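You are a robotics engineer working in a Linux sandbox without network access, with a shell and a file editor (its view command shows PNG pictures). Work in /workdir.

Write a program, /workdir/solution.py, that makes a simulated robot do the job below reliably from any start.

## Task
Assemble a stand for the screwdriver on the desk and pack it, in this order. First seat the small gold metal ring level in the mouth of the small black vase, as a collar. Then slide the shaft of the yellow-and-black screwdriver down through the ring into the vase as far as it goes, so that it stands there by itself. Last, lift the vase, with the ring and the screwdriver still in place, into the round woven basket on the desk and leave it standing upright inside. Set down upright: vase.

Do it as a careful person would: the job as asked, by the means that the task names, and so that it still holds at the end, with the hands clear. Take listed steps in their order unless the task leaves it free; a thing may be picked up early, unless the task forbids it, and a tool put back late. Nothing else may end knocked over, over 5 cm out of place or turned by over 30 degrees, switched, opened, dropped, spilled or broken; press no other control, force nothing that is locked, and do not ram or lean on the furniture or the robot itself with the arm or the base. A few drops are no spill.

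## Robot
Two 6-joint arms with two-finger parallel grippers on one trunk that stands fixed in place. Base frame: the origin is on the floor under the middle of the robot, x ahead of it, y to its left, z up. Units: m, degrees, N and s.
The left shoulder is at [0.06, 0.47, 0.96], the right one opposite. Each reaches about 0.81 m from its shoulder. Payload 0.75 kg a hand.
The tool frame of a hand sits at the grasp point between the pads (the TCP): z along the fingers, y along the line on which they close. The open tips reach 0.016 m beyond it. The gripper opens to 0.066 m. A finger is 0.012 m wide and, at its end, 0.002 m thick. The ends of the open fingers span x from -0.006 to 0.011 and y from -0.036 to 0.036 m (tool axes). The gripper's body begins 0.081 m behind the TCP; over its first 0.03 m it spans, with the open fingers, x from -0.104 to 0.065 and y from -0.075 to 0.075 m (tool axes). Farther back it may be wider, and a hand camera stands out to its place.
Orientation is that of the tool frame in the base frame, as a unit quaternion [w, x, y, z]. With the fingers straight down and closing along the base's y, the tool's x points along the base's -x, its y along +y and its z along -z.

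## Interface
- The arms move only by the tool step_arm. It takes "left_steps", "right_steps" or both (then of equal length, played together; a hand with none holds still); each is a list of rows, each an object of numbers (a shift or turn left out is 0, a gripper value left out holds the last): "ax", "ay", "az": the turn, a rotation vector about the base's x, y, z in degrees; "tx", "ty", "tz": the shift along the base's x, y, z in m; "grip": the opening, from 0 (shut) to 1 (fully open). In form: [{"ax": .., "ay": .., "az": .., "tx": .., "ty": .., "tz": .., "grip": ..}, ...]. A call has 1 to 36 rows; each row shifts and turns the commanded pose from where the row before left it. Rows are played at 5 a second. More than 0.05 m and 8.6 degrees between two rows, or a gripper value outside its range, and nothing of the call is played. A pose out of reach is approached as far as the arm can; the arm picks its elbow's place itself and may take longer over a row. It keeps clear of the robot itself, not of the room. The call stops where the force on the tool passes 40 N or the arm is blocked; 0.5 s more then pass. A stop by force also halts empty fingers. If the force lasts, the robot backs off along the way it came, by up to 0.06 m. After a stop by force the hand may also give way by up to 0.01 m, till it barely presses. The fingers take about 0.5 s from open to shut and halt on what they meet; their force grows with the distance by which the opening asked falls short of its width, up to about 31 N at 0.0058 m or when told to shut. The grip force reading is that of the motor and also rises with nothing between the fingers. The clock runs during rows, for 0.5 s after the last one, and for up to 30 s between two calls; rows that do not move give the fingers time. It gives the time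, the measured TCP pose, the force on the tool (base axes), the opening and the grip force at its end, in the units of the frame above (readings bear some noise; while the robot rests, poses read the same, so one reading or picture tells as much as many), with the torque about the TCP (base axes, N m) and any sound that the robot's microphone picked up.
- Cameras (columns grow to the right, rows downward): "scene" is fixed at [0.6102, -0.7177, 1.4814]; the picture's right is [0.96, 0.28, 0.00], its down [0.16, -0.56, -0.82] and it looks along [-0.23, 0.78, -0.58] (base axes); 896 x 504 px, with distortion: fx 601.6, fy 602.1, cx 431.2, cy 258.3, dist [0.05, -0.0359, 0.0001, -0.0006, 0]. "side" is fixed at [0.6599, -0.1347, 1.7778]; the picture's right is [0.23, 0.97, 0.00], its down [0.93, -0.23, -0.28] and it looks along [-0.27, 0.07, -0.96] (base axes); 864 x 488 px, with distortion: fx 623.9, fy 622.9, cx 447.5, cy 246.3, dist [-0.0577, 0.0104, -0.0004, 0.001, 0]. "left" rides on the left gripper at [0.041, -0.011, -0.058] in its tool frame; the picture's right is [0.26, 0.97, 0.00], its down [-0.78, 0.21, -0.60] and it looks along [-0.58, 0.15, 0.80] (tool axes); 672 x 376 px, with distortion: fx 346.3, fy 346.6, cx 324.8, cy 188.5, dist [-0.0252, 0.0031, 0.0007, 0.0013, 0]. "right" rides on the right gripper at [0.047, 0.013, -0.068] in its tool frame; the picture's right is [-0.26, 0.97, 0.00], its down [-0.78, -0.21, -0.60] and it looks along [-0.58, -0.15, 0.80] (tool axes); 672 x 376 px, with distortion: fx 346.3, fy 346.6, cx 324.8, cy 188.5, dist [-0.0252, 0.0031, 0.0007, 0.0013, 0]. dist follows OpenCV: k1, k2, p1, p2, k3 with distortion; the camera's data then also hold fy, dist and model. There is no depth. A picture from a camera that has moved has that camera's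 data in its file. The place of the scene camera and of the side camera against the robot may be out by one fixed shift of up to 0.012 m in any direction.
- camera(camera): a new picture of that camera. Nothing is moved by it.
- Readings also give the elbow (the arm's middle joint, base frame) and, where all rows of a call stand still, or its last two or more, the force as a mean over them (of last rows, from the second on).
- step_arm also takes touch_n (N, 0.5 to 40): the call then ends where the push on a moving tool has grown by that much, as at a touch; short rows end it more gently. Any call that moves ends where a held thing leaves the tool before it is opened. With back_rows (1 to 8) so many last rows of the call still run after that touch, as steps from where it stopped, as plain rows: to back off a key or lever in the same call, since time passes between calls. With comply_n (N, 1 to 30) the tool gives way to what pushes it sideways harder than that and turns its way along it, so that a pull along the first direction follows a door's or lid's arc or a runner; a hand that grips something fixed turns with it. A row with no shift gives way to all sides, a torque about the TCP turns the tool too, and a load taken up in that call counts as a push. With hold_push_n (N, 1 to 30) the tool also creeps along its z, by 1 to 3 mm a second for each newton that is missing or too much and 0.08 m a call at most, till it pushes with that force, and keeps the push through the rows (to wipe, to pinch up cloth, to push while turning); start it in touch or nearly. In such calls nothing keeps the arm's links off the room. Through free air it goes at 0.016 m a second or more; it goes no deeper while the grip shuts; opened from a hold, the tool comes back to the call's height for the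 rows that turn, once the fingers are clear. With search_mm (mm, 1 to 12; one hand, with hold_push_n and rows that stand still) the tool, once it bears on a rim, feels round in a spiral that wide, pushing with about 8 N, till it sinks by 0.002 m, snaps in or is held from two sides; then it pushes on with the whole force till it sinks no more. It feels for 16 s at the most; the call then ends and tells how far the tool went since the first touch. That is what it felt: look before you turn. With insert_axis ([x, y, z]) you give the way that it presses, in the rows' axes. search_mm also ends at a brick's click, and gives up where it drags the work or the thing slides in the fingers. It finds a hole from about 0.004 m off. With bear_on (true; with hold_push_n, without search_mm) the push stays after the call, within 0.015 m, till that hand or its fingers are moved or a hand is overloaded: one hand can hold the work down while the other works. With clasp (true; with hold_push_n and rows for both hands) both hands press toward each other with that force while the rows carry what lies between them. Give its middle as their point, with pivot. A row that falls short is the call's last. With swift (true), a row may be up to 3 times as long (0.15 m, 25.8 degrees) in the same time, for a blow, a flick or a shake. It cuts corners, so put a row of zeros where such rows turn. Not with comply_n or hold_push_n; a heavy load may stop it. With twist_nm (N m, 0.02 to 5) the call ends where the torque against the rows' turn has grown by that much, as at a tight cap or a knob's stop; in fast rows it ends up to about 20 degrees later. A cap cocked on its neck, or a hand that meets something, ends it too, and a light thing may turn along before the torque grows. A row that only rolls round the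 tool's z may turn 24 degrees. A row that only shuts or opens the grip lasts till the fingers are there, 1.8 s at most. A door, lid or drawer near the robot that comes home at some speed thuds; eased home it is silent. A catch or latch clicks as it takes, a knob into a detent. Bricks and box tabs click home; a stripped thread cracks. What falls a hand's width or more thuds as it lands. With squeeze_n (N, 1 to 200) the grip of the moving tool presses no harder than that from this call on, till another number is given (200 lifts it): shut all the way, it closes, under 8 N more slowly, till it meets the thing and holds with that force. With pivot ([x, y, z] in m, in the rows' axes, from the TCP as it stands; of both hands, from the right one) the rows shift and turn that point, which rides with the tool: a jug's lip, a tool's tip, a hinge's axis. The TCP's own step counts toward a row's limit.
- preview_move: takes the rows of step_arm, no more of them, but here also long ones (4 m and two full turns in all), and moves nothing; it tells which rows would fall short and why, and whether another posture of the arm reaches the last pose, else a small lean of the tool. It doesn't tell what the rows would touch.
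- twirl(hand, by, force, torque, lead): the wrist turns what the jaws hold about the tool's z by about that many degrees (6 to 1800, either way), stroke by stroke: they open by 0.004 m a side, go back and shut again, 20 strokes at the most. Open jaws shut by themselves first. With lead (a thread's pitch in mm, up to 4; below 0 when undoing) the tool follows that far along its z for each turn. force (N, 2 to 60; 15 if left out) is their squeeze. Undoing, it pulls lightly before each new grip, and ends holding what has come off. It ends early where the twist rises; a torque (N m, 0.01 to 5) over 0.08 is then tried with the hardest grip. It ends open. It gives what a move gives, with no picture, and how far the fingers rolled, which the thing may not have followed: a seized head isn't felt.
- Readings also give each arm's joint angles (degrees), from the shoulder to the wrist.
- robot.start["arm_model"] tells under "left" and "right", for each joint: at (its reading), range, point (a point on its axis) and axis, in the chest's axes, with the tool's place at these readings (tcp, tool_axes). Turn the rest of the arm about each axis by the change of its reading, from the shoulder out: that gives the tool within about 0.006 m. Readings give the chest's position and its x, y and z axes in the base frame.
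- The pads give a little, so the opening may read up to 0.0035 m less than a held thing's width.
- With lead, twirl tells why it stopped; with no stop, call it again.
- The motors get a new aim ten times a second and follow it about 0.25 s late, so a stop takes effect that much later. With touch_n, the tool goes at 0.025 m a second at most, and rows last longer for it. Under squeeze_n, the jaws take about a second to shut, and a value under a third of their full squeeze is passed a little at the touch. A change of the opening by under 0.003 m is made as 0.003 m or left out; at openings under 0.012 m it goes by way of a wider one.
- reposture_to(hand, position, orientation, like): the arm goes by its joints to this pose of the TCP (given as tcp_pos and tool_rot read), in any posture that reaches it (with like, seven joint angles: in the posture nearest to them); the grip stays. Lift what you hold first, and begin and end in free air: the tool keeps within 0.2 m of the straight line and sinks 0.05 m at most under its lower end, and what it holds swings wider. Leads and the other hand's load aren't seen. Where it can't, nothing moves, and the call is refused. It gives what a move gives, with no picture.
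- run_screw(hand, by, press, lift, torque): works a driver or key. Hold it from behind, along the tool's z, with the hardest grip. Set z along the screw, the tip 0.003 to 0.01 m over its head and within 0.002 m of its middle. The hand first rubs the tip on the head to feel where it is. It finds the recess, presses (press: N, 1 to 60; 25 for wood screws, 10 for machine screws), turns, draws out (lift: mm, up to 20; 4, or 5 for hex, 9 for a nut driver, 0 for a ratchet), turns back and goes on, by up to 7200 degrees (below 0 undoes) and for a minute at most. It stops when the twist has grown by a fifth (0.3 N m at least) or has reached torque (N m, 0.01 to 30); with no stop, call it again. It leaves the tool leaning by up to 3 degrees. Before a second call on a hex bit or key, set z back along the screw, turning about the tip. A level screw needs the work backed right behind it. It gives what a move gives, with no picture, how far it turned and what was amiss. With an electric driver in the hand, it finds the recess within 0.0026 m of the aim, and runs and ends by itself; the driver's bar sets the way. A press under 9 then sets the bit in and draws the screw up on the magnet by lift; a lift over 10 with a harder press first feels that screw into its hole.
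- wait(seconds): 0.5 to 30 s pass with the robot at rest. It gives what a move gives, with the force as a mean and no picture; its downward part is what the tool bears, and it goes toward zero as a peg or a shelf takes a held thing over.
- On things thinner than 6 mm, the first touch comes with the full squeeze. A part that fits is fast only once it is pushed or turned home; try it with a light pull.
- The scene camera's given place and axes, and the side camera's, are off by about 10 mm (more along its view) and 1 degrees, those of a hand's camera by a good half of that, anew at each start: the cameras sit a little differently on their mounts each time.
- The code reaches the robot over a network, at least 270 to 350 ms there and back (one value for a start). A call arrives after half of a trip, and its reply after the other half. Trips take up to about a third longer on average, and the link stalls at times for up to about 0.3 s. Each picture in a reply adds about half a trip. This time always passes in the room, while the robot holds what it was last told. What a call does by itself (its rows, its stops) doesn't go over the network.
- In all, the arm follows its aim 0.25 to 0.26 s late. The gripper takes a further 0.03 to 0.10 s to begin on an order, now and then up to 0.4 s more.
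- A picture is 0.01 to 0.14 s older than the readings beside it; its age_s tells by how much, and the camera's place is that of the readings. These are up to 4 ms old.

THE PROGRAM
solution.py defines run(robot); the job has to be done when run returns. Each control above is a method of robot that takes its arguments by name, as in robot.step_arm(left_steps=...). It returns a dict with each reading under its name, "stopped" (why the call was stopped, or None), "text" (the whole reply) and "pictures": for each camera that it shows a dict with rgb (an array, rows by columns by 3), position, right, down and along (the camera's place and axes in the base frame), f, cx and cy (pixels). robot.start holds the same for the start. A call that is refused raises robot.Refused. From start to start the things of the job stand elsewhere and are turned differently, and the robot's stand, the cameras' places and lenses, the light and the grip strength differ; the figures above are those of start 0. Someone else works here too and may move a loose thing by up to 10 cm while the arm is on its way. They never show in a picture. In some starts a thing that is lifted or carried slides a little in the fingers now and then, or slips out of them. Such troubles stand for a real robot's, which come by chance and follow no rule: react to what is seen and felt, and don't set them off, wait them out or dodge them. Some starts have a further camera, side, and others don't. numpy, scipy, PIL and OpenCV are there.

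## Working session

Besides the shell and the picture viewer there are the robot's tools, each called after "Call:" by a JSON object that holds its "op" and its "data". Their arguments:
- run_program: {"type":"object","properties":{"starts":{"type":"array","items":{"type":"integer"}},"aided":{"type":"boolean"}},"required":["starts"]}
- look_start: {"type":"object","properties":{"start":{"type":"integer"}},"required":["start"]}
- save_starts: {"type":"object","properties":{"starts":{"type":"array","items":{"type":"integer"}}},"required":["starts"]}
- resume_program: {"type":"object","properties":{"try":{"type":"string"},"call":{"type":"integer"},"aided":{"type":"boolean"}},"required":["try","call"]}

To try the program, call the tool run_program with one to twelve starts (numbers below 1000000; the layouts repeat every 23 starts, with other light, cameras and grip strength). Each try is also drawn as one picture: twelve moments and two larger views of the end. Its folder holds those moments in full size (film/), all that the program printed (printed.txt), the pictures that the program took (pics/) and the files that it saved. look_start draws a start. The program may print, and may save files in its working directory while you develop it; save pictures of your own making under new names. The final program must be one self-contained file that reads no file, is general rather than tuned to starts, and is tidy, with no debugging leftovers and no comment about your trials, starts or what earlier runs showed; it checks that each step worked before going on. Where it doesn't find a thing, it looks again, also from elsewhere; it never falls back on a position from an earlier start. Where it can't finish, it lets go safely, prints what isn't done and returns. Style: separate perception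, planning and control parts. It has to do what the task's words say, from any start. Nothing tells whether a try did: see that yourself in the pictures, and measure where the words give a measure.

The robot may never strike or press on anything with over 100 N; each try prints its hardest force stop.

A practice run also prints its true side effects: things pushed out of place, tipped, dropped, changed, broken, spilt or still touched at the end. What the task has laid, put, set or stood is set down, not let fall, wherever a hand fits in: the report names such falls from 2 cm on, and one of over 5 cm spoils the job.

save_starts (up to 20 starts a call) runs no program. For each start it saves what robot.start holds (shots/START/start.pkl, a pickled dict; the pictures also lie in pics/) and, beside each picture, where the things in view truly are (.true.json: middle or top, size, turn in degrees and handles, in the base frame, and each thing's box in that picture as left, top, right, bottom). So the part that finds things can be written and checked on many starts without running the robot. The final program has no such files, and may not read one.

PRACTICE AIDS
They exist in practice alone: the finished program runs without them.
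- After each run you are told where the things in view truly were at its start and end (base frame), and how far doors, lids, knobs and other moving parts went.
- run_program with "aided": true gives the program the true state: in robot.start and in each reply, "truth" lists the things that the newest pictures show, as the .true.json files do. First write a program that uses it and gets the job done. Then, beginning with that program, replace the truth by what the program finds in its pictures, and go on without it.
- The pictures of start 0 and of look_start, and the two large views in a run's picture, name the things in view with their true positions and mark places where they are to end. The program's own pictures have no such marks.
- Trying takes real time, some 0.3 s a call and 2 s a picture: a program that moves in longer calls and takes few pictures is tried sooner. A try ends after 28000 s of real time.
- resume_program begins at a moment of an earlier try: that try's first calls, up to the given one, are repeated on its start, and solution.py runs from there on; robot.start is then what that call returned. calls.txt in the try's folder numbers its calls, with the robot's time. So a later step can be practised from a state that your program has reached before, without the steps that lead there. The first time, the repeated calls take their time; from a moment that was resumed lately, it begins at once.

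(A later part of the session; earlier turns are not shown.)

```bash
cd /workdir && cat src/38_scene.py src/40_planning.py
```

```text
LEAST_SCORE = {VASE: 0.13, BASKET: 0.14, RING: 0.25, DRIVER: 0.16}
RING_SEAT = 0.111  # the height of a seated ring's middle over the vase's foot
RING_RADIUS, RING_TUBE = 0.016, 0.005
DRIVER_SEAT = 0.014  # the height of the standing screwdriver's tip over the vase's foot
BASKET_FLOOR = 0.006

# Where each thing belongs, in the order of the job: in what, how high over its foot, how high over
# its own origin it pivots there, by how much it may lean, and how loosely it sits (shift and turn).
Seat = namedtuple("Seat", "home height pivot leans play sway")
SEATS = {RING: Seat(VASE, RING_SEAT, 0.0, (0.6, 1.2), (0.0015, 0.0015, 0.001), 0.15),
         DRIVER: Seat(VASE, DRIVER_SEAT, RING_SEAT - DRIVER_SEAT, (0.2,), (0.0015, 0.0015, 0.004), 0.05),
         VASE: Seat(BASKET, BASKET_FLOOR, 0.0, (), (0.007, 0.007, 0.001), 0.03)}


def centre_of(solid, pose):
    return pose.p + pose.R @ solid.centre


def lean(pose):
    return angle_between(pose.R[:, 2], UP)


class Scene:
    """Where the things are, kept up to date from the cameras.

    Each thing rides on a carrier: the desk (None), another thing, or an arm.
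    """

    def __init__(self, link, calibration):
        self.link, self.calibration = link, calibration
        self.carriers, self.places = {}, {}
        self.lost = set(GUESSES)
        self.handled = set()
        self.portraits = {}
        self.clutter = None

    # What is known

    def frame(self, carrier):
        if carrier is None:
            return Pose(np.zeros(3), np.eye(3))
        return self.pose(carrier) if isinstance(carrier, Solid) else carrier.pose

    def pose(self, solid):
        return compose(self.frame(self.carriers[solid]), self.places[solid])

    def note(self, solid, pose, carrier):
        self.carriers[solid], self.places[solid] = carrier, compose(inverse(self.frame(carrier)), pose)
        self.lost.discard(solid)
        if carrier is not None:
            self.handled.add(solid)

    def lose(self, solid):
        """Marks a thing as being somewhere else. What rides on it is expected to be with it."""
        self.note(solid, self.pose(solid), None)
        self.lost.add(solid)

    def lose_all(self):
        """Doubts the places of all that lies loose on the desk."""
        self.lost.update(solid for solid, carrier in self.carriers.items() if carrier is None)

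    def riders(self, carrier):
        """The things that ride on a carrier, directly or by way of others."""
        direct = [solid for solid, own in self.carriers.items() if own is carrier]
        return direct + [rider for solid in direct for rider in self.riders(solid)]

    def load(self, arm):
        """The thing in an arm's fingers, or None."""
        return next((solid for solid, carrier in self.carriers.items() if carrier is arm), None)

    def at_home(self, solid):
        return self.carriers.get(solid) is SEATS[solid].home

    def bodies(self, *without):
        unknown = self.lost.union(*map(self.riders, self.lost))
        return [(solid, self.pose(solid)) for solid in self.places if solid not in unknown and solid not in without]

    # Looking

    def look(self, *cameras):
        """New views from these cameras, or else from all."""
        return [self.calibration.place(self.link.picture(name)) for name in cameras or self.calibration.slots]

    def fit(self, solid, pose, views, freedom, pivot=None):
        """Fits a thing in those views that show its place best."""
        near = [view for view in views if np.any(view.sees(solid.outline(pose, view.p).points))]
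        near.sort(key=lambda view: view.pixel_size(centre_of(solid, pose)))
        return fit_outline(solid, pose, near[:6], freedom, pivot, self.bodies(solid))

    def fit_on_desk(self, solid, pose, views):
        freedom = shifts(*np.diag([0.004, 0.004, 0.0005])) + (turns(0.05 * UP) if solid is DRIVER else [])
        return self.fit(solid, pose, views, freedom)

    def fit_at_home(self, solid, views):
        """The best match for a thing in the place where it belongs, at whatever lean."""
        seat = SEATS[solid]
        pivot = seat.pivot * UP
        place = self.pose(seat.home).p + seat.height * UP + pivot
        tilts = [np.eye(3)] + [turn(tilt * heading(yaw)) for tilt in seat.leans for yaw in np.arange(6) * np.pi / 3]
        freedom = shifts(*np.diag(seat.play)) + turns([seat.sway, 0, 0], [0, seat.sway, 0])
        return max((self.fit(solid, Pose(place - R @ pivot, R), views, freedom, pivot) for R in tilts),
                   key=lambda match: match.score)

    def search(self, solid, views):
        """The best match for a thing anywhere on the desk, or None."""
        matches = [(merit * match.score, match) for merit, pose in GUESSES[solid](views)
                   for match in [self.fit_on_desk(solid, pose, views)]
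                   if match.score > LEAST_SCORE[solid] and match.seen > 0.9]
        return max(matches, key=lambda pair: pair[0])[1] if matches else None

    def find(self, views):
        """Looks for the lost things on the desk and, once they have been handled, where they belong."""
        for solid in [solid for solid in GUESSES if solid in self.lost]:
            options = []
            if solid in self.handled:
                if SEATS[solid].home in self.lost:
                    continue
                options.append((self.fit_at_home(solid, views), SEATS[solid].home))
            options.append((self.search(solid, views), None))
            options = [(match, carrier) for match, carrier in options if match and match.score > LEAST_SCORE[solid]]
            if options:
                match, carrier = max(options, key=lambda option: option[0].score)
                self.note(solid, match.pose, carrier)
                self.portraits[solid] = {view.name: Portrait(match.pose, view) for view in views}

    def confirm(self, solid, views):
        """Makes sure that a thing sits where it belongs, and notes how."""
        match = self.fit_at_home(solid, views)
        if match.score < LEAST_SCORE[solid]:
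            self.lose(solid)
            raise Setback(f"the {solid.name} is not seen in the {SEATS[solid].home.name}")
        self.note(solid, match.pose, SEATS[solid].home)

    def follow_in_hand(self, solid, views):
        """Follows a held thing, which may have slid between the pads or pivoted on them."""
        arm, old = self.carriers[solid], self.pose(solid)
        x, y, z = arm.pose.R.T
        slack, pivot = 0.0015 if solid is RING else 0.004, inverse(self.places[solid]).p
        freedom = shifts(slack * x, 0.0005 * y, slack * z) + turns(0.08 * y) + (turns(0.015 * z) if solid is DRIVER else [])

        def fit(pose):
            return self.fit(solid, pose, views, freedom, pivot)

        match = fit(old)
        slides = [np.zeros(3)] + [3 * slack * side for side in (x, -x, z)]
        turned = [turn(angle * y) @ old.R for angle in np.arange(-0.75, 0.8, 0.25)]
        others = [fit(Pose(arm.pose.p + slide - R @ pivot, R)) for slide in slides for R in turned]
        other = fit(max(others, key=lambda one: one.score).pose)
        if other.score > 1.12 * match.score and other.seen > 0.7 * match.seen:
            match = other
        if match.score > LEAST_SCORE[solid]:
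            self.note(solid, match.pose, arm)

    def shows(self, solid, views):
        """Whether a thing is plainly seen where it is taken to be."""
        match = self.fit(solid, self.pose(solid), views, shifts(*np.diag([0.002, 0.002, 0.001])))
        return match.seen > 0.4 and match.score > 1.5 * LEAST_SCORE[solid]

    def familiarity(self, solid, pose, views):
        """How like its portraits a thing looks in views from the same places, or None if too little of it shows."""
        portraits = self.portraits[solid]
        results = np.array([(0.0, 0.0)] + [likeness(solid, pose, view, portraits[view.name], self.bodies(solid))
                                           for view in views if view.name in portraits
                                           and np.linalg.norm(view.p - portraits[view.name].view.p) < 0.03])
        return np.average(results[:, 0], weights=results[:, 1]) if results[:, 1].sum() > 0.4 else None

    def follow_on_desk(self, solid, views):
        """Follows a thing that lies loose on the desk. Raises a setback if it is no longer there."""
        old = self.pose(solid)
        match = self.fit_on_desk(solid, old, views)
        strength = match.score / LEAST_SCORE[solid] if match.seen > 0.5 else None
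        alike = max(filter(None, (self.familiarity(solid, pose, views) for pose in (old, match.pose))), default=None)
        if alike is None:
            gone = strength is not None and strength < 1
        else:
            gone = alike < 0.35 and (strength or 0) < 2.2
        if gone and not any(self.shows(rider, views) for rider in self.riders(solid)):
            self.lose(solid)
            raise Setback(f"the {solid.name} is no longer where it was")
        if strength and strength > 1:
            self.note(solid, match.pose, None)
            for view in views:
                if np.mean(view.sees(solid.outline(match.pose, view.p).points)) > 0.7:
                    self.portraits[solid][view.name] = Portrait(match.pose, view)

    def follow(self, views):
        """Brings all that is held or lies loose up to date."""
        for solid, carrier in list(self.carriers.items()):
            if solid in self.lost or isinstance(carrier, Solid):
                continue
            if carrier is None:
                self.follow_on_desk(solid, views)
            else:
                self.follow_in_hand(solid, views)
# ======================================================================================
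# Planning
# ======================================================================================

LOW_CLUTTER_Z = DESK_Z + 0.055  # only the fingers go lower than this
TRAVEL_Z = DESK_Z + 0.13  # on longer ways nothing goes lower than this
OPENINGS = {RING: FULL_OPENING, DRIVER: 0.045, VASE: FULL_OPENING}  # of the fingers, as they come to each thing
NECK_HEIGHT = 0.091
VASE_LIFT = 0.09 * UP
CARRYING_BEND = np.radians(57)  # an elbow that is straighter than this carries the vase badly

# Joint angles in degrees: from where the hands' cameras look the desk over, and where the arms wait.
SURVEY = {"right": [(55, 21, 72, -7, 57, 101), (42, 34, 51, 26, 73, 88), (37, 19, 80, 39, 48, 96),
                    (46, 40, 31, -9, 114, -38), (39, 8, 90, -14, 64, -81), (57, 40, 42, -39, 79, -107),
                    (66, 29, 67, -51, 101, -45), (66, 21, 82, -57, 88, -20)],
          "left": [(59, 33, 49, 11, 82, 83), (53, 37, 43, 14, 79, 96), (53, 21, 66, -2, 88, 25),
                   (56, 37, 41, -15, 93, -66), (56, 37, 48, -27, 72, -106), (67, 36, 59, -62, 72, -100),
                   (68, 34, 61, -58, 84, -66), (65, 6, 102, -52, 50, -70)]}
PARK = {"right": (55, -28, 106, 0, 86, -10), "left": (62, -28, 106, 0, 90, 8)}
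RAISED = np.array([0, -14, 0, 0, 0, 0])  # takes a survey pose above the standing screwdriver

# One way to bring a hand to a pose: by a straight slide from the pose shifted by `back`,
# where the joints stand at `entry`.
Way = namedtuple("Way", "cost arm goal back entry free_axis")


def cheapest(ways):
    return min((way for way in ways if way), key=lambda way: way.cost, default=None)


def awkwardness(chain, q, free_axis):
    """Grows as the arm is stretched, its wrist is straight, or a joint nears its stop."""
    stretch = max(0.0, 0.9 - q[2]) / 0.5
    straight = 0.0 if free_axis is not None else max(0.0, 0.55 - abs(q[4])) / 0.25
    room = np.minimum(q - chain.limits[:, 0], chain.limits[:, 1] - q)[3:]
    return stretch ** 2 + straight ** 2 + np.sum(np.maximum(0.0, 1 - room / 0.4) ** 2) + 0.03 * np.sum(q[[3, 5]] ** 2)


class Planner:
    """Chooses hands, grips and ways that keep clear of everything that is known."""

    def __init__(self, arms, scene):
        self.arms, self.scene = arms, scene

    def surroundings(self, arm, *without, other_parked=True):
        """A function that tells for spheres how far each stays from the things at rest and the other arm."""
        bodies = self.scene.bodies(*without, *self.scene.riders(arm))
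        other = next(a for a in self.arms.values() if a is not arm)
        places, sizes = other.chain.spheres(np.radians(PARK[other.hand]) if other_parked else other.joints, FULL_OPENING)

        def gaps(centres, radii):
            to_arm = (np.linalg.norm(centres[:, None] - places, axis=2) - sizes).min(1) - 0.02
            return np.min([to_arm] + [solid.distance(pose, centres) for solid, pose in bodies], axis=0) - radii
        return gaps

    def way(self, arm, goal, back, opening, gaps, penalty=0.0, free_axis=None, wariness=4.0):
        """The better way of the wrist to slide to a goal from further back (in the tool's axes), or None."""
        chain, ways, back = arm.chain, [], goal.R @ back
        for q in chain.postures(goal):
            if free_axis is not None:
                q = chain.solve(goal, [*q[:3], 0.0, q[4] * np.cos(q[3]), 0.0], free_axis)
            path = [q]
            while path[-1] is not None and len(path) < 4:
                path.append(chain.solve(shifted(goal, back * len(path) / 3), path[-1], free_axis))
            if path[-1] is None or np.abs(np.diff(path, axis=0)).max() > 0.7:
                continue
            room, crowding = [], 0.0
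            for q in path:
                centres, radii = chain.spheres(q, opening)
                room += [gaps(centres, radii).min(), np.min((centres[:, 2] - radii)[FINGER_COUNT:]) - LOW_CLUTTER_Z + 0.01]
                crowding = max(crowding, self.scene.clutter.nearness(centres, radii))
            if min(room) > 0.001:
                cost = max(awkwardness(chain, q, free_axis) for q in path) + 3 * max(0.0, 1 - min(room) / 0.02) ** 2
                ways.append(Way(cost + penalty + wariness * crowding, arm, goal, back, path[-1], free_axis))
        return cheapest(ways)

    def route(self, arm, goal):
        """Joint angles from where the arm stands to the goal, in an arch that is just high enough."""
        chain, start, gaps = arm.chain, arm.joints, self.surroundings(arm, other_parked=False)
        load = [(solid, compose(inverse(arm.pose), self.scene.pose(solid))) for solid in self.scene.riders(arm)]

        def room(q):
            centres, radii = chain.spheres(q, arm.opening)
            for solid, place in load:
                more_centres, more_radii = solid.spheres(compose(chain.true_pose(q), place))
                centres, radii = np.vstack([centres, more_centres]), np.r_[radii, more_radii]
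            return np.array([gaps(centres, radii).min() - 0.025, np.min(centres[:, 2] - radii) - TRAVEL_Z])

        needed = np.minimum(0.0, np.minimum(room(start), room(goal))) - 0.003
        travel = np.linalg.norm(chain.pose(goal).p - chain.pose(start).p)
        best = None
        for arch in np.radians([0, 5, 10, 15, 22, 30]):
            shares = eased(int(max((travel + arch) / 0.035, np.abs(goal - start).max() / 0.14)) + 1)
            path = start + np.outer(shares, goal - start) - np.outer(arch * np.sin(np.pi * shares), [0, 1, 0, 0, 0, 0])
            lack = np.max(needed - np.array([room(q) for q in path]))
            if best is None or lack < best[0]:
                best = (lack, path)
            if lack <= 0:
                break
        if best[0] > 0.015:
            raise Setback(f"there is no free way for the {arm.hand} arm")
        return best[1]

    def upright(self, arm, place):
        """The pose of the hand, turned as little as may be, that has its load upright at a place."""
        held = self.scene.places[self.scene.load(arm)]
        axis = arm.pose.R @ held.R[:, 2]
        R = turn(unit(np.cross(axis, UP)) * angle_between(axis, UP)) @ arm.pose.R
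        return Pose(place - R @ held.p, R)

    def put_upright(self, arm, hold, place, back, opening, *without):
        """A way to bring a thing to a place, upright and turned as suits the arm. Hold is the tool in its frame."""
        gaps = self.surroundings(arm, *without)
        poses = [Pose(place, turn(UP * yaw)) for yaw in np.radians(np.arange(0, 360, 10))]
        return cheapest(self.way(arm, compose(pose, hold), back, opening, gaps) for pose in poses)

    def paired(self, solid, groups, put):
        """The cheapest way to take a thing, counting in the way to put it down afterwards.

        Each group lists ways that hold the thing alike.
        """
        best = None
        for take in sorted(filter(None, map(cheapest, groups)), key=lambda way: way.cost):
            if best is None or take.cost < best.cost:
                later = put(take.arm, compose(inverse(self.scene.pose(solid)), take.goal))
                best = cheapest([best, later and take._replace(cost=take.cost + later.cost)])
        return best

    def take_ring(self):
        """By its outer wall, with both fingertips level and just above the desk."""
        groups = []
        for arm, tilt in product(self.arms.values(), np.radians([0, -10, 10, -20, 20])):
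            gaps = self.surroundings(arm, RING)
            pinch = np.array([PAD_MIDDLE, 0.0, TIP_LENGTH - 0.003 + 0.003 * abs(np.sin(tilt))])
            goals = [Pose(self.scene.pose(RING).p - R @ pinch, R)
                     for R in (tool_axes(yaw, tilt) for yaw in np.radians(np.arange(0, 360, 15)))]
            groups.append([self.way(arm, goal, [0, 0, -0.13], FULL_OPENING, gaps, 10 * tilt ** 2) for goal in goals])
        return self.paired(RING, groups, self.put_ring)

    def put_ring(self, arm, hold):
        place = self.scene.pose(VASE).p + UP * (VASE.height + 0.003)
        return self.put_upright(arm, hold, place, [0, 0, -0.06], 0.05, VASE, RING)

    def press_ring(self, yaws):
        """Both fingertips on top of the seated ring, with the hand at one of the headings."""
        top = self.scene.pose(VASE).p + UP * (RING_SEAT + RING_TUBE)
        axes = [(tool_axes(yaw, tilt), 60 * tilt ** 2) for yaw in yaws for tilt in np.radians([0, 8, -8, 16, -16])]
        return cheapest(self.way(arm, Pose(top - R @ [PAD_MIDDLE, 0, TIP_LENGTH], R), [0, 0, -0.05], 0.03,
                                 self.surroundings(arm, VASE, RING), penalty)
                        for arm in self.arms.values() for R, penalty in axes)

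    def take_driver(self):
        """Across its handle, with the fingers leant toward the tip, so that the hand's camera sees the shaft."""
        driver, groups = self.scene.pose(DRIVER), []
        yaw = np.arctan2(-driver.R[1, 2], -driver.R[0, 2])
        for arm, along, tilt in product(self.arms.values(), (0.12, 0.14, 0.165), np.radians([5, 18, 28, 38])):
            gaps, spot, takes = self.surroundings(arm, DRIVER), driver.p + along * driver.R[:, 2], []
            for roll in np.radians([0, -7, 7, -14, 14, -21, 21]):
                R = tool_axes(yaw, tilt, roll)
                below = spot[2] - DESK_Z - 0.001 - 0.005 * np.sin(tilt) - OPENINGS[DRIVER] / 2 * abs(np.sin(roll))
                goal = Pose(spot - R @ [PAD_MIDDLE, 0, TIP_LENGTH + below / R[2, 2]], R)
                penalty = 25 * (roll ** 2 + abs(along - 0.14)) + 3 * (tilt - 0.3) ** 2
                takes += [self.way(arm, goal, back, OPENINGS[DRIVER], gaps, penalty) for back in (0.12 * UP @ R, [0, 0, -0.13])]
            groups.append(takes)
        return self.paired(DRIVER, groups, self.put_driver)

    def put_driver(self, arm, hold):
        place = self.scene.pose(VASE).p + UP * DRIVER_SEAT
        return self.put_upright(arm, hold, place, 0.135 * UP @ hold.R, OPENINGS[DRIVER], DRIVER)

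    def vase_way(self, arm, foot, pitch, back, gaps, **weights):
        """The hand at the vase's neck, coming straight from its shoulder and pointing down by the pitch."""
        outward = foot - arm.chain.shoulder
        R = tool_axes(np.arctan2(outward[1], outward[0]), np.pi / 2 - pitch)
        goal = Pose(foot + UP * NECK_HEIGHT - R @ [PAD_MIDDLE, 0, 0], R)
        way = self.way(arm, goal, back(R), FULL_OPENING, gaps, free_axis=UP, **weights)
        lifted = way and arm.chain.solve(shifted(goal, VASE_LIFT), way.entry, UP)
        return None if lifted is None else way._replace(cost=way.cost + max(0.0, (CARRYING_BEND - lifted[2]) / 0.08) ** 2)

    def take_vase(self):
        foot = self.scene.pose(VASE).p
        groups = [[self.vase_way(arm, foot, pitch, lambda R: [0, 0, -0.1], self.surroundings(arm))]
                  for arm, pitch in product(self.arms.values(), np.radians([15, 20, 25, 30, 38, 45, 60]))]
        return self.paired(VASE, groups, self.put_vase)

    def put_vase(self, arm, hold):
        """Into the basket, a little to the hand's side if the hand needs room at the rim."""
        floor = self.scene.pose(BASKET).p + UP * BASKET_FLOOR
        inward = unit((arm.chain.shoulder - floor) * [1, 1, 0])
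        gaps = self.surroundings(arm, VASE, *self.scene.riders(VASE))
        return cheapest(self.vase_way(arm, floor + offset * inward, np.arcsin(-hold.R[2, 2]), lambda R: VASE_LIFT @ R, gaps,
                                      penalty=60 * offset, wariness=0.0) for offset in (0.0, 0.004, 0.008, 0.012))

    def put_back(self, arm, origin):
        """To a free spot of the desk, near the pose from which the load was taken."""
        solid, gaps, ways = self.scene.load(arm), self.surroundings(arm), []
        for shift in product((0.0, 0.03, 0.06), (0.0, -0.03, 0.03, -0.06, 0.06), [0.0]):
            pose = shifted(origin, shift)
            goal, spheres = compose(pose, inverse(self.scene.places[solid])), solid.spheres(pose)
            if gaps(*spheres).min() > 0.005:
                penalty = 20 * np.linalg.norm(shift) + 10 * self.scene.clutter.nearness(*spheres)
                ways.append(self.way(arm, goal, 0.09 * UP @ goal.R, OPENINGS[solid], gaps, penalty, UP if solid is VASE else None))
        return cheapest(ways)
```

```bash
cd /workdir && cat src/30_perception.py src/35_clutter.py
```

```text
# ======================================================================================
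# Perception: the outlines of the four things, and where they fit the pictures
# ======================================================================================

Outline = namedtuple("Outline", "points across lengths yellow")
Match = namedtuple("Match", "pose score seen")  # seen: how many whole outlines the views show together
Portrait = namedtuple("Portrait", "pose view")


class Solid:
    """A body of revolution about its own z.

    The profile lists (radius, height) in mm, counterclockwise round the material. Its stretches
    that are named in yellow have that colour, and its corners named in lines show as edges.
    """

    def __init__(self, name, profile, yellow=(), lines=(), step=0.004, sectors=40):
        self.name = name
        self.corners = np.array(profile, float) / 1000
        counts = (np.linalg.norm(np.diff(self.corners, axis=0), axis=1) / step).astype(int) + 1
        stretch = np.repeat(np.arange(len(counts)), counts)
        shares = np.concatenate([np.arange(n) / n for n in counts])
        self.starts = self.corners[stretch] + shares[:, None] * np.diff(self.corners, axis=0)[stretch]
        self.runs = np.diff(np.vstack([self.starts, self.corners[-1]]), axis=0)
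        self.normals = unit(self.runs[:, ::-1] * [1, -1])
        self.yellow = np.isin(stretch, yellow)
        self.lines = np.isin(stretch, lines) & (shares == 0)
        self.azimuths = np.linspace(0, 2 * np.pi, sectors, endpoint=False)
        self.radius, self.height = self.corners.max(0)
        self.base = self.corners[:, 1].min()
        self.centre = UP * (self.base + self.height) / 2
        self.size = np.hypot(2 * self.radius, self.height - self.base)
        self.material = np.zeros((500, 200), np.uint8)  # [height, radius] in half millimetres
        cv2.fillPoly(self.material, [np.rint((self.corners - [0, self.base]) * 2000 + [0, 1]).astype(np.int32)], 1)

    def distance(self, pose, points):
        """How far each of the points lies from the body's surface."""
        local = (points - pose.p) @ pose.R
        flat = np.column_stack([np.hypot(local[:, 0], local[:, 1]), local[:, 2]])[:, None] - self.corners[:-1]
        sides = np.diff(self.corners, axis=0)
        shares = np.clip(np.sum(flat * sides, axis=2) / np.sum(sides ** 2, axis=1), 0, 1)
        return np.linalg.norm(flat - shares[..., None] * sides, axis=2).min(1)

    def spheres(self, pose):
        """Centres and radii of spheres along the axis, each as wide as the body is near it."""
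        heights = np.linspace(self.base, self.height, int((self.height - self.base) / 0.012) + 2)
        near = np.abs(self.starts[:, 1] - heights[:, None]) < 0.008
        return pose.p + heights[:, None] * pose.R[:, 2], np.max(near * self.starts[:, 0], axis=1)

    def hides(self, pose, points, camera, margin=0.0):
        """Which of the points the body hides from a camera at that place."""
        points, camera = (points - pose.p) @ pose.R, (camera - pose.p) @ pose.R
        rays = unit(camera - points)
        nearest = np.sum((self.centre - points) * rays, axis=1, keepdims=True)
        along = nearest + np.arange(-self.size / 2, self.size / 2, 0.0015)
        spots = points[:, None] + along[..., None] * rays[:, None]
        rows = np.clip((spots[..., 2] - self.base) * 2000 + 1.5, 0, 499).astype(int)
        columns = np.clip(np.hypot(spots[..., 0], spots[..., 1]) * 2000 + 0.5, 0, 199).astype(int)
        return np.any((self.material[rows, columns] > 0) & (along > margin), axis=1)

    def outline(self, pose, camera):
        """Points on the edges that a camera sees, each with the direction across its edge."""
        def spun(flat, azimuth):
            return np.stack([flat[:, 0] * np.cos(azimuth), flat[:, 0] * np.sin(azimuth), flat[:, 1]], -1)

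        eye = (camera - pose.p) @ pose.R
        bearing, distance = np.arctan2(eye[1], eye[0]), np.hypot(eye[0], eye[1])
        middles = self.starts + self.runs / 2
        level = np.sum(self.normals * (middles - [0, eye[2]]), axis=1)
        slope = self.normals[:, 0] * distance

        flanks = np.tile(np.flatnonzero(np.abs(level) < np.abs(slope)), 2)
        sides = bearing + np.arccos(level[flanks] / slope[flanks]) * np.repeat([-1, 1], len(flanks) // 2)
        facing = slope[:, None] * np.cos(self.azimuths - bearing) > level[:, None]
        before, yellow_before = np.roll(facing, 1, axis=0), np.roll(self.yellow, 1)
        stripe = facing & before & (self.lines | (self.yellow != yellow_before))[:, None]
        node, sector = np.nonzero((stripe | (facing != before)) & (self.starts[:, :1] > 0))
        turned, stripe = self.azimuths[sector], stripe[node, sector]
        outward = unit(self.normals[node] + self.normals[node - 1])
        away = np.where(stripe[:, None], self.runs[node] * np.where(self.yellow[node], -1, 1)[:, None], outward)
        shown = np.where(facing[node, sector], self.yellow[node], yellow_before[node])
        arcs = np.column_stack([self.starts[node, 0] * self.azimuths[1], np.zeros(len(node))])

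        points = np.vstack([spun(middles[flanks], sides), spun(self.starts[node], turned)])
        normals = np.vstack([spun(self.normals[flanks], sides), spun(outward, turned)])
        runs = np.vstack([spun(self.runs[flanks], sides), spun(arcs, turned + np.pi / 2)])
        away = np.vstack([normals[:len(flanks)], spun(away, turned)])
        yellow = np.r_[self.yellow[flanks], np.where(stripe, self.yellow[node] != yellow_before[node], shown)]
        across = np.cross(runs, unit(eye - points))
        across *= np.sign(np.sum(across * away, axis=1, keepdims=True))
        free = ~self.hides(pose, pose.p + (points + 0.0007 * normals) @ pose.R.T, camera, 0.002)
        return Outline(pose.p + points[free] @ pose.R.T, unit(across[free]) @ pose.R.T,
                       np.linalg.norm(across[free], axis=1), yellow[free])


RING = Solid("ring", [(15.5 + 4 * np.cos(a), 4 * np.sin(a)) for a in np.linspace(0, 2 * np.pi, 13)],
             yellow=range(12), sectors=30)
VASE = Solid("vase", [(0, 0), (25, 0), (40, 38.5), (19.8, 90.5), (24.6, 110), (22.5, 110), (17, 90.5), (36, 38.5), (22, 6), (0, 6)],
             lines=[4])
DRIVER = Solid("screwdriver", [(0, 0), (1, 0), (2.7, 9), (2.7, 95.5), (7, 95.5), (11.7, 99), (13.7, 105), (12.8, 126), (16, 145),
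                (16.3, 179), (17.2, 189), (14.5, 197), (7, 201.5), (0, 202.5)],
               yellow=[3, 4, 5, 6, 9, 10, 11, 12], sectors=24)
BASKET = Solid("basket", [(0, 0), (55, 0), (63, 22), (67.5, 45), (72.5, 65), (72.5, 70), (67, 70), (67, 64), (63, 45), (58, 24),
                (49, 5), (0, 5)], lines=[6, 10], step=0.008, sectors=64)


def edge_strengths(view, outline, offsets):
    """For each outline point and each offset across it, how much of an edge the picture shows (0 to 1)."""
    spacing = offsets[1] - offsets[0]
    rays = unit(outline.points - view.p)
    along = np.cross(outline.across, rays) * outline.lengths[:, None]
    spots = outline.points[:, None] + offsets[:, None] * outline.across[:, None]
    colours = np.mean([sample(view.colours, view.project(spots + k * along[:, None])) for k in (-0.33, 0, 0.33)], 0)
    blur = max(0.0004, 0.8 * view.pixel_size(outline.points[0]), 0.7 * spacing) / spacing
    slopes = 3 * blur * ndimage.gaussian_filter1d(colours, blur, axis=1, order=1)
    plain = np.linalg.norm(slopes[..., :3], axis=-1) / 0.35
    strength = np.where(outline.yellow[:, None], np.maximum(-slopes[..., 3], 0) / 0.2, plain) ** 2
    return strength / (1 + strength) * view.sees(spots)


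def fit_outline(solid, pose, views, freedom, pivot=None, others=()):
    """Moves a body till its outline lies on the edges in the views.

    Each row of freedom is a motion that may be needed, at its likely size: a turn about the
    pivot (a point in the body's own frame) and a shift. Others are (solid, pose) that may hide it.
    """
    freedom = np.array(freedom, float)
    pivot = solid.centre if pivot is None else pivot
    start, chance = pose, np.random.default_rng(0)
    amounts, score, seen = np.zeros(len(freedom)), 0.0, 0.0
    reach = np.linalg.norm(freedom * ([solid.size / 3] * 3 + [1] * 3), axis=1).max()
    for scope in (1.0, 0.4, 0.15, 0.0):
        span = max(3 * scope * reach, 0.005)
        offsets = np.linspace(-span, span, 41)
        strengths, levers, weights, seen = [], [], [], 0.0
        for view in views:
            whole = solid.outline(pose, view.p)
            shown = view.sees(whole.points)
            for other, place in others:
                shown &= ~other.hides(place, whole.points, view.p)
            if shown.sum() >= 8:
                part = Outline(*(field[shown] for field in whole))
                arms = part.points - pose.p - pose.R @ pivot
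                strengths.append(edge_strengths(view, part, offsets))
                levers.append(np.hstack([np.cross(arms, part.across), part.across]) @ freedom.T)
                weights.append(part.lengths / (0.0005 + view.pixel_size(pose.p)))
                seen += part.lengths.sum() / whole.lengths.sum()
        if not strengths:
            return Match(pose, 0.0, 0.0)
        strengths, levers, weights = np.vstack(strengths), np.vstack(levers), np.concatenate(weights)
        weights /= weights.sum()

        tries = scope * chance.normal(size=(600, len(freedom))) * chance.uniform(0, 1.6, (600, 1))
        places = np.clip(np.rint(tries @ levers.T / (offsets[1] - offsets[0])) + 20, 0, 40).astype(int)
        merit = strengths[np.arange(len(weights)), places] @ weights - 0.004 * np.sum((amounts + tries) ** 2, axis=1)
        step = tries[merit.argmax()]
        for _ in range(6):
            pull = strengths ** 2 * np.exp(-0.5 * ((offsets - (levers @ step)[:, None]) / (span / 8)) ** 2)
            trust = 60 * weights * pull.sum(1) / (pull.sum(1) + 0.5) / (span / 8) ** 2
            wanted = pull @ offsets / (pull.sum(1) + 1e-9)
            step = np.linalg.solve(levers.T * trust @ levers + np.eye(len(step)), levers.T @ (trust * wanted) - amounts)
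        amounts = amounts + step
        motion = amounts @ freedom
        R = turn(motion[:3]) @ start.R
        pose = Pose(start.p + (start.R - R) @ pivot + motion[3:], R)
        on_edge = np.abs(offsets - (levers @ step)[:, None]) < 0.0008
        score = weights @ ((strengths * on_edge).max(1) - np.median(strengths, axis=1))
    return Match(pose, float(score), seen)


def likeness(solid, pose, view, portrait, others):
    """How alike a body's edges look in a view and in an earlier portrait, and what share of them both show."""
    outline = solid.outline(pose, view.p)
    spots = outline.points[:, None] + 1.2 * view.pixel_size(pose.p) * np.arange(-3, 4)[:, None] * outline.across[:, None]
    shift = portrait.pose.p - pose.p
    shown = view.sees(outline.points) & portrait.view.sees(outline.points + shift)
    for other, place in others:
        shown &= ~other.hides(place, outline.points, view.p)
    if shown.sum() < 8:
        return 0.0, 0.0
    now = np.diff(sample(view.colours, view.project(spots[shown])), axis=1)
    then = np.diff(sample(portrait.view.colours, portrait.view.project(spots[shown] + shift)), axis=1)
    both, power, former = (np.sum(pair, axis=(1, 2)) for pair in (now * then, now ** 2, then ** 2))
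    weights = outline.lengths[shown] * former / (former + 0.02) + 1e-9
    return (np.average(both / np.sqrt((power + 0.002) * (former + 0.002)), weights=weights),
            outline.lengths[shown].sum() / outline.lengths.sum())


def shifts(*vectors):
    return [np.r_[0, 0, 0, vector] for vector in vectors]


def turns(*vectors):
    return [np.r_[vector, 0, 0, 0] for vector in vectors]


CELL = 0.002


def overhead(views, z):
    """Brightness and yellowness over the level plane at height z, averaged over the views."""
    grid = desk_grid(CELL, z)
    total, count = np.zeros(grid.shape[:2] + (2,), np.float32), np.zeros(grid.shape[:2] + (1,), np.float32)
    for view in views:
        shown = view.sees(grid)
        if shown.sum() > 500:
            colours = sample(view.colours, view.project(grid))[..., [1, 3]]
            total[shown] += colours[shown] - np.median(colours[shown], axis=0)
            count[shown] += 1
    return grid, total / (count + 0.3)


def band_mean(image, inner, outer):
    """The mean of an overhead image between two radii round each cell."""
    steps = CELL * np.arange(-int(outer / CELL), int(outer / CELL) + 1)
    distance = np.hypot(*np.meshgrid(steps, steps))
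    kernel = ((distance >= inner) & (distance <= outer)).astype(np.float32)
    return cv2.filter2D(image, -1, kernel / kernel.sum())


def peaks(merit, count):
    """The cells of the highest local maxima within the hands' reach."""
    x, y, _ = np.moveaxis(desk_grid(CELL), -1, 0)
    in_reach = (x > 0.23) & (x < 0.74) & (np.abs(y) < 0.36)
    tops = np.argwhere((merit == ndimage.maximum_filter(merit, 15)) & (merit > 0) & in_reach)
    return [tuple(top) for top in tops[np.argsort(-merit[tuple(tops.T)])[:count]]]


def standing(point, z=DESK_Z):
    return Pose(np.array([point[0], point[1], z]), np.eye(3))


def lying_driver(tip, yaw):
    """The screwdriver at rest on the desk, pointing along a heading."""
    return Pose(np.array([tip[0], tip[1], DESK_Z + 0.006]), frame_about(0.055 * UP - heading(yaw)))


def ring_guesses(views):
    grid, image = overhead(views, DESK_Z + 0.005)
    yellow = image[..., 1]
    merit = band_mean(yellow, 0.013, 0.019) - np.maximum(band_mean(yellow, 0, 0.008), band_mean(yellow, 0.024, 0.032))
    return [(merit[cell], standing(grid[cell], DESK_Z - RING.base)) for cell in peaks(merit, 3)]


def vase_guesses(views):
    """The mouth shows as a dark spot, or as a yellow one once the ring or the handle is in it."""
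    grid, image = overhead(views, DESK_Z + VASE.height - 0.004)
    dark = band_mean(image[..., 0], 0.024, 0.034) - band_mean(image[..., 0], 0, 0.015)
    yellow = band_mean(image[..., 1], 0.01, 0.02) - band_mean(image[..., 1], 0.026, 0.036)
    return [(merit[cell], standing(grid[cell])) for merit in (dark, yellow) for cell in peaks(merit, 4)]


def basket_guesses(views):
    grid, image = overhead(views, DESK_Z + BASKET.height)
    pale = image[..., 1] + 0.2 * image[..., 0]
    merit = band_mean(pale, 0.05, 0.072) - band_mean(pale, 0.078, 0.095)
    return [(merit[cell], standing(grid[cell])) for cell in peaks(merit, 3)]


def driver_guesses(views):
    """The handle shows as two yellow spots with a dull stretch between them."""
    grid, image = overhead(views, DESK_Z + 0.02)
    spots = band_mean(image[..., 1], 0, 0.009)
    yaws = np.radians(np.arange(0, 180, 7.5))

    def at(along, aside, yaw):
        return np.roll(spots, np.rint(-(turn(UP * yaw) @ [along, aside, 0])[:2] / CELL).astype(int), (0, 1))

    merits = np.array([np.minimum(at(0.04, 0, yaw), at(-0.04, 0, yaw))
                       - np.maximum(spots, (at(0, 0.03, yaw) + at(0, -0.03, yaw)) / 2) for yaw in yaws])
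    best, found = merits.max(0), []
    for cell in peaks(best, 3):
        for yaw in yaws[merits[(slice(None),) + cell].argmax()] + np.array([0, np.pi]):
            found.append((best[cell], lying_driver(grid[cell] + 0.151 * heading(yaw), yaw)))
    return found


GUESSES = {BASKET: basket_guesses, VASE: vase_guesses, RING: ring_guesses, DRIVER: driver_guesses}
def bare_desk(views):
    """For each view, the cells of the desk where it shows the same wood grain as the other views do."""
    def smooth(image, width):
        return cv2.GaussianBlur(image, (0, 0), width / CELL)

    grid, grains, tints, masks = desk_grid(CELL), [], [], []
    for view in views:
        red, green, blue, _ = cv2.split(smooth(sample(view.colours, view.project(grid)), 0.001))
        grain = green - smooth(green, 0.004)
        grains.append(grain / np.sqrt(smooth(grain ** 2, 0.006) + 0.004 ** 2) * view.sees(grid))
        tints.append(smooth(red - blue, 0.002))
    total = np.sum(grains, axis=0)
    for grain, tint in zip(grains, tints):
        rest = total - grain
        agrees = smooth(grain * rest, 0.006) > 0.55 * np.sqrt(smooth(grain ** 2, 0.006) * smooth(rest ** 2, 0.006) + 0.3)
        usual = np.median(tint[agrees]) if agrees.any() else 0.0
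        masks.append(agrees & (grain != 0) & (np.abs(tint - usual) < 0.1 + 0.4 * abs(usual)))
    return masks


class Clutter:
    """Where other things may stand: wherever no camera has looked through to the bare desk."""

    TOP = DESK_Z + 0.1  # how high such things are taken to be

    def __init__(self, views, bodies):
        grid = desk_grid(CELL)
        self.corner = grid[0, 0, :2]
        layers = np.array([grid + height * UP for height in (0.0, 0.04)])
        sightings = np.zeros(layers.shape[:3])
        for view, bare in zip(views, bare_desk(views)):
            behind = view.p + (layers - view.p) * (DESK_Z - view.p[2]) / (layers[..., 2:] - view.p[2])
            sightings += sample(bare.astype(np.float32), (behind[..., :2] - self.corner)[..., ::-1] / CELL)
        free = sightings.min(0) > 1.5
        near_edge = np.argmax(np.any(ndimage.uniform_filter(free.astype(float), (11, 101)) > 0.8, axis=1))
        free[:near_edge + 1] = True
        for solid, pose in bodies:
            centres, radii = solid.spheres(pose)
            free |= np.any(np.linalg.norm(grid[:, :, None, :2] - centres[:, :2], axis=-1) < radii + 0.012, axis=-1)
        taken = ndimage.binary_opening(~free, np.ones((9, 9)))
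        self.gaps = CELL * (ndimage.distance_transform_edt(~taken) - ndimage.distance_transform_edt(taken))

    def nearness(self, centres, radii):
        """From 0, where spheres keep well clear, to 1, where they reach deep into the clutter."""
        beside = ndimage.map_coordinates(self.gaps, (centres[:, :2] - self.corner).T / CELL, order=1, mode="nearest")
        gap = np.min(np.maximum(beside, centres[:, 2] - self.TOP) - radii)
        return float(np.clip((0.02 - gap) / 0.04, 0, 1))
```

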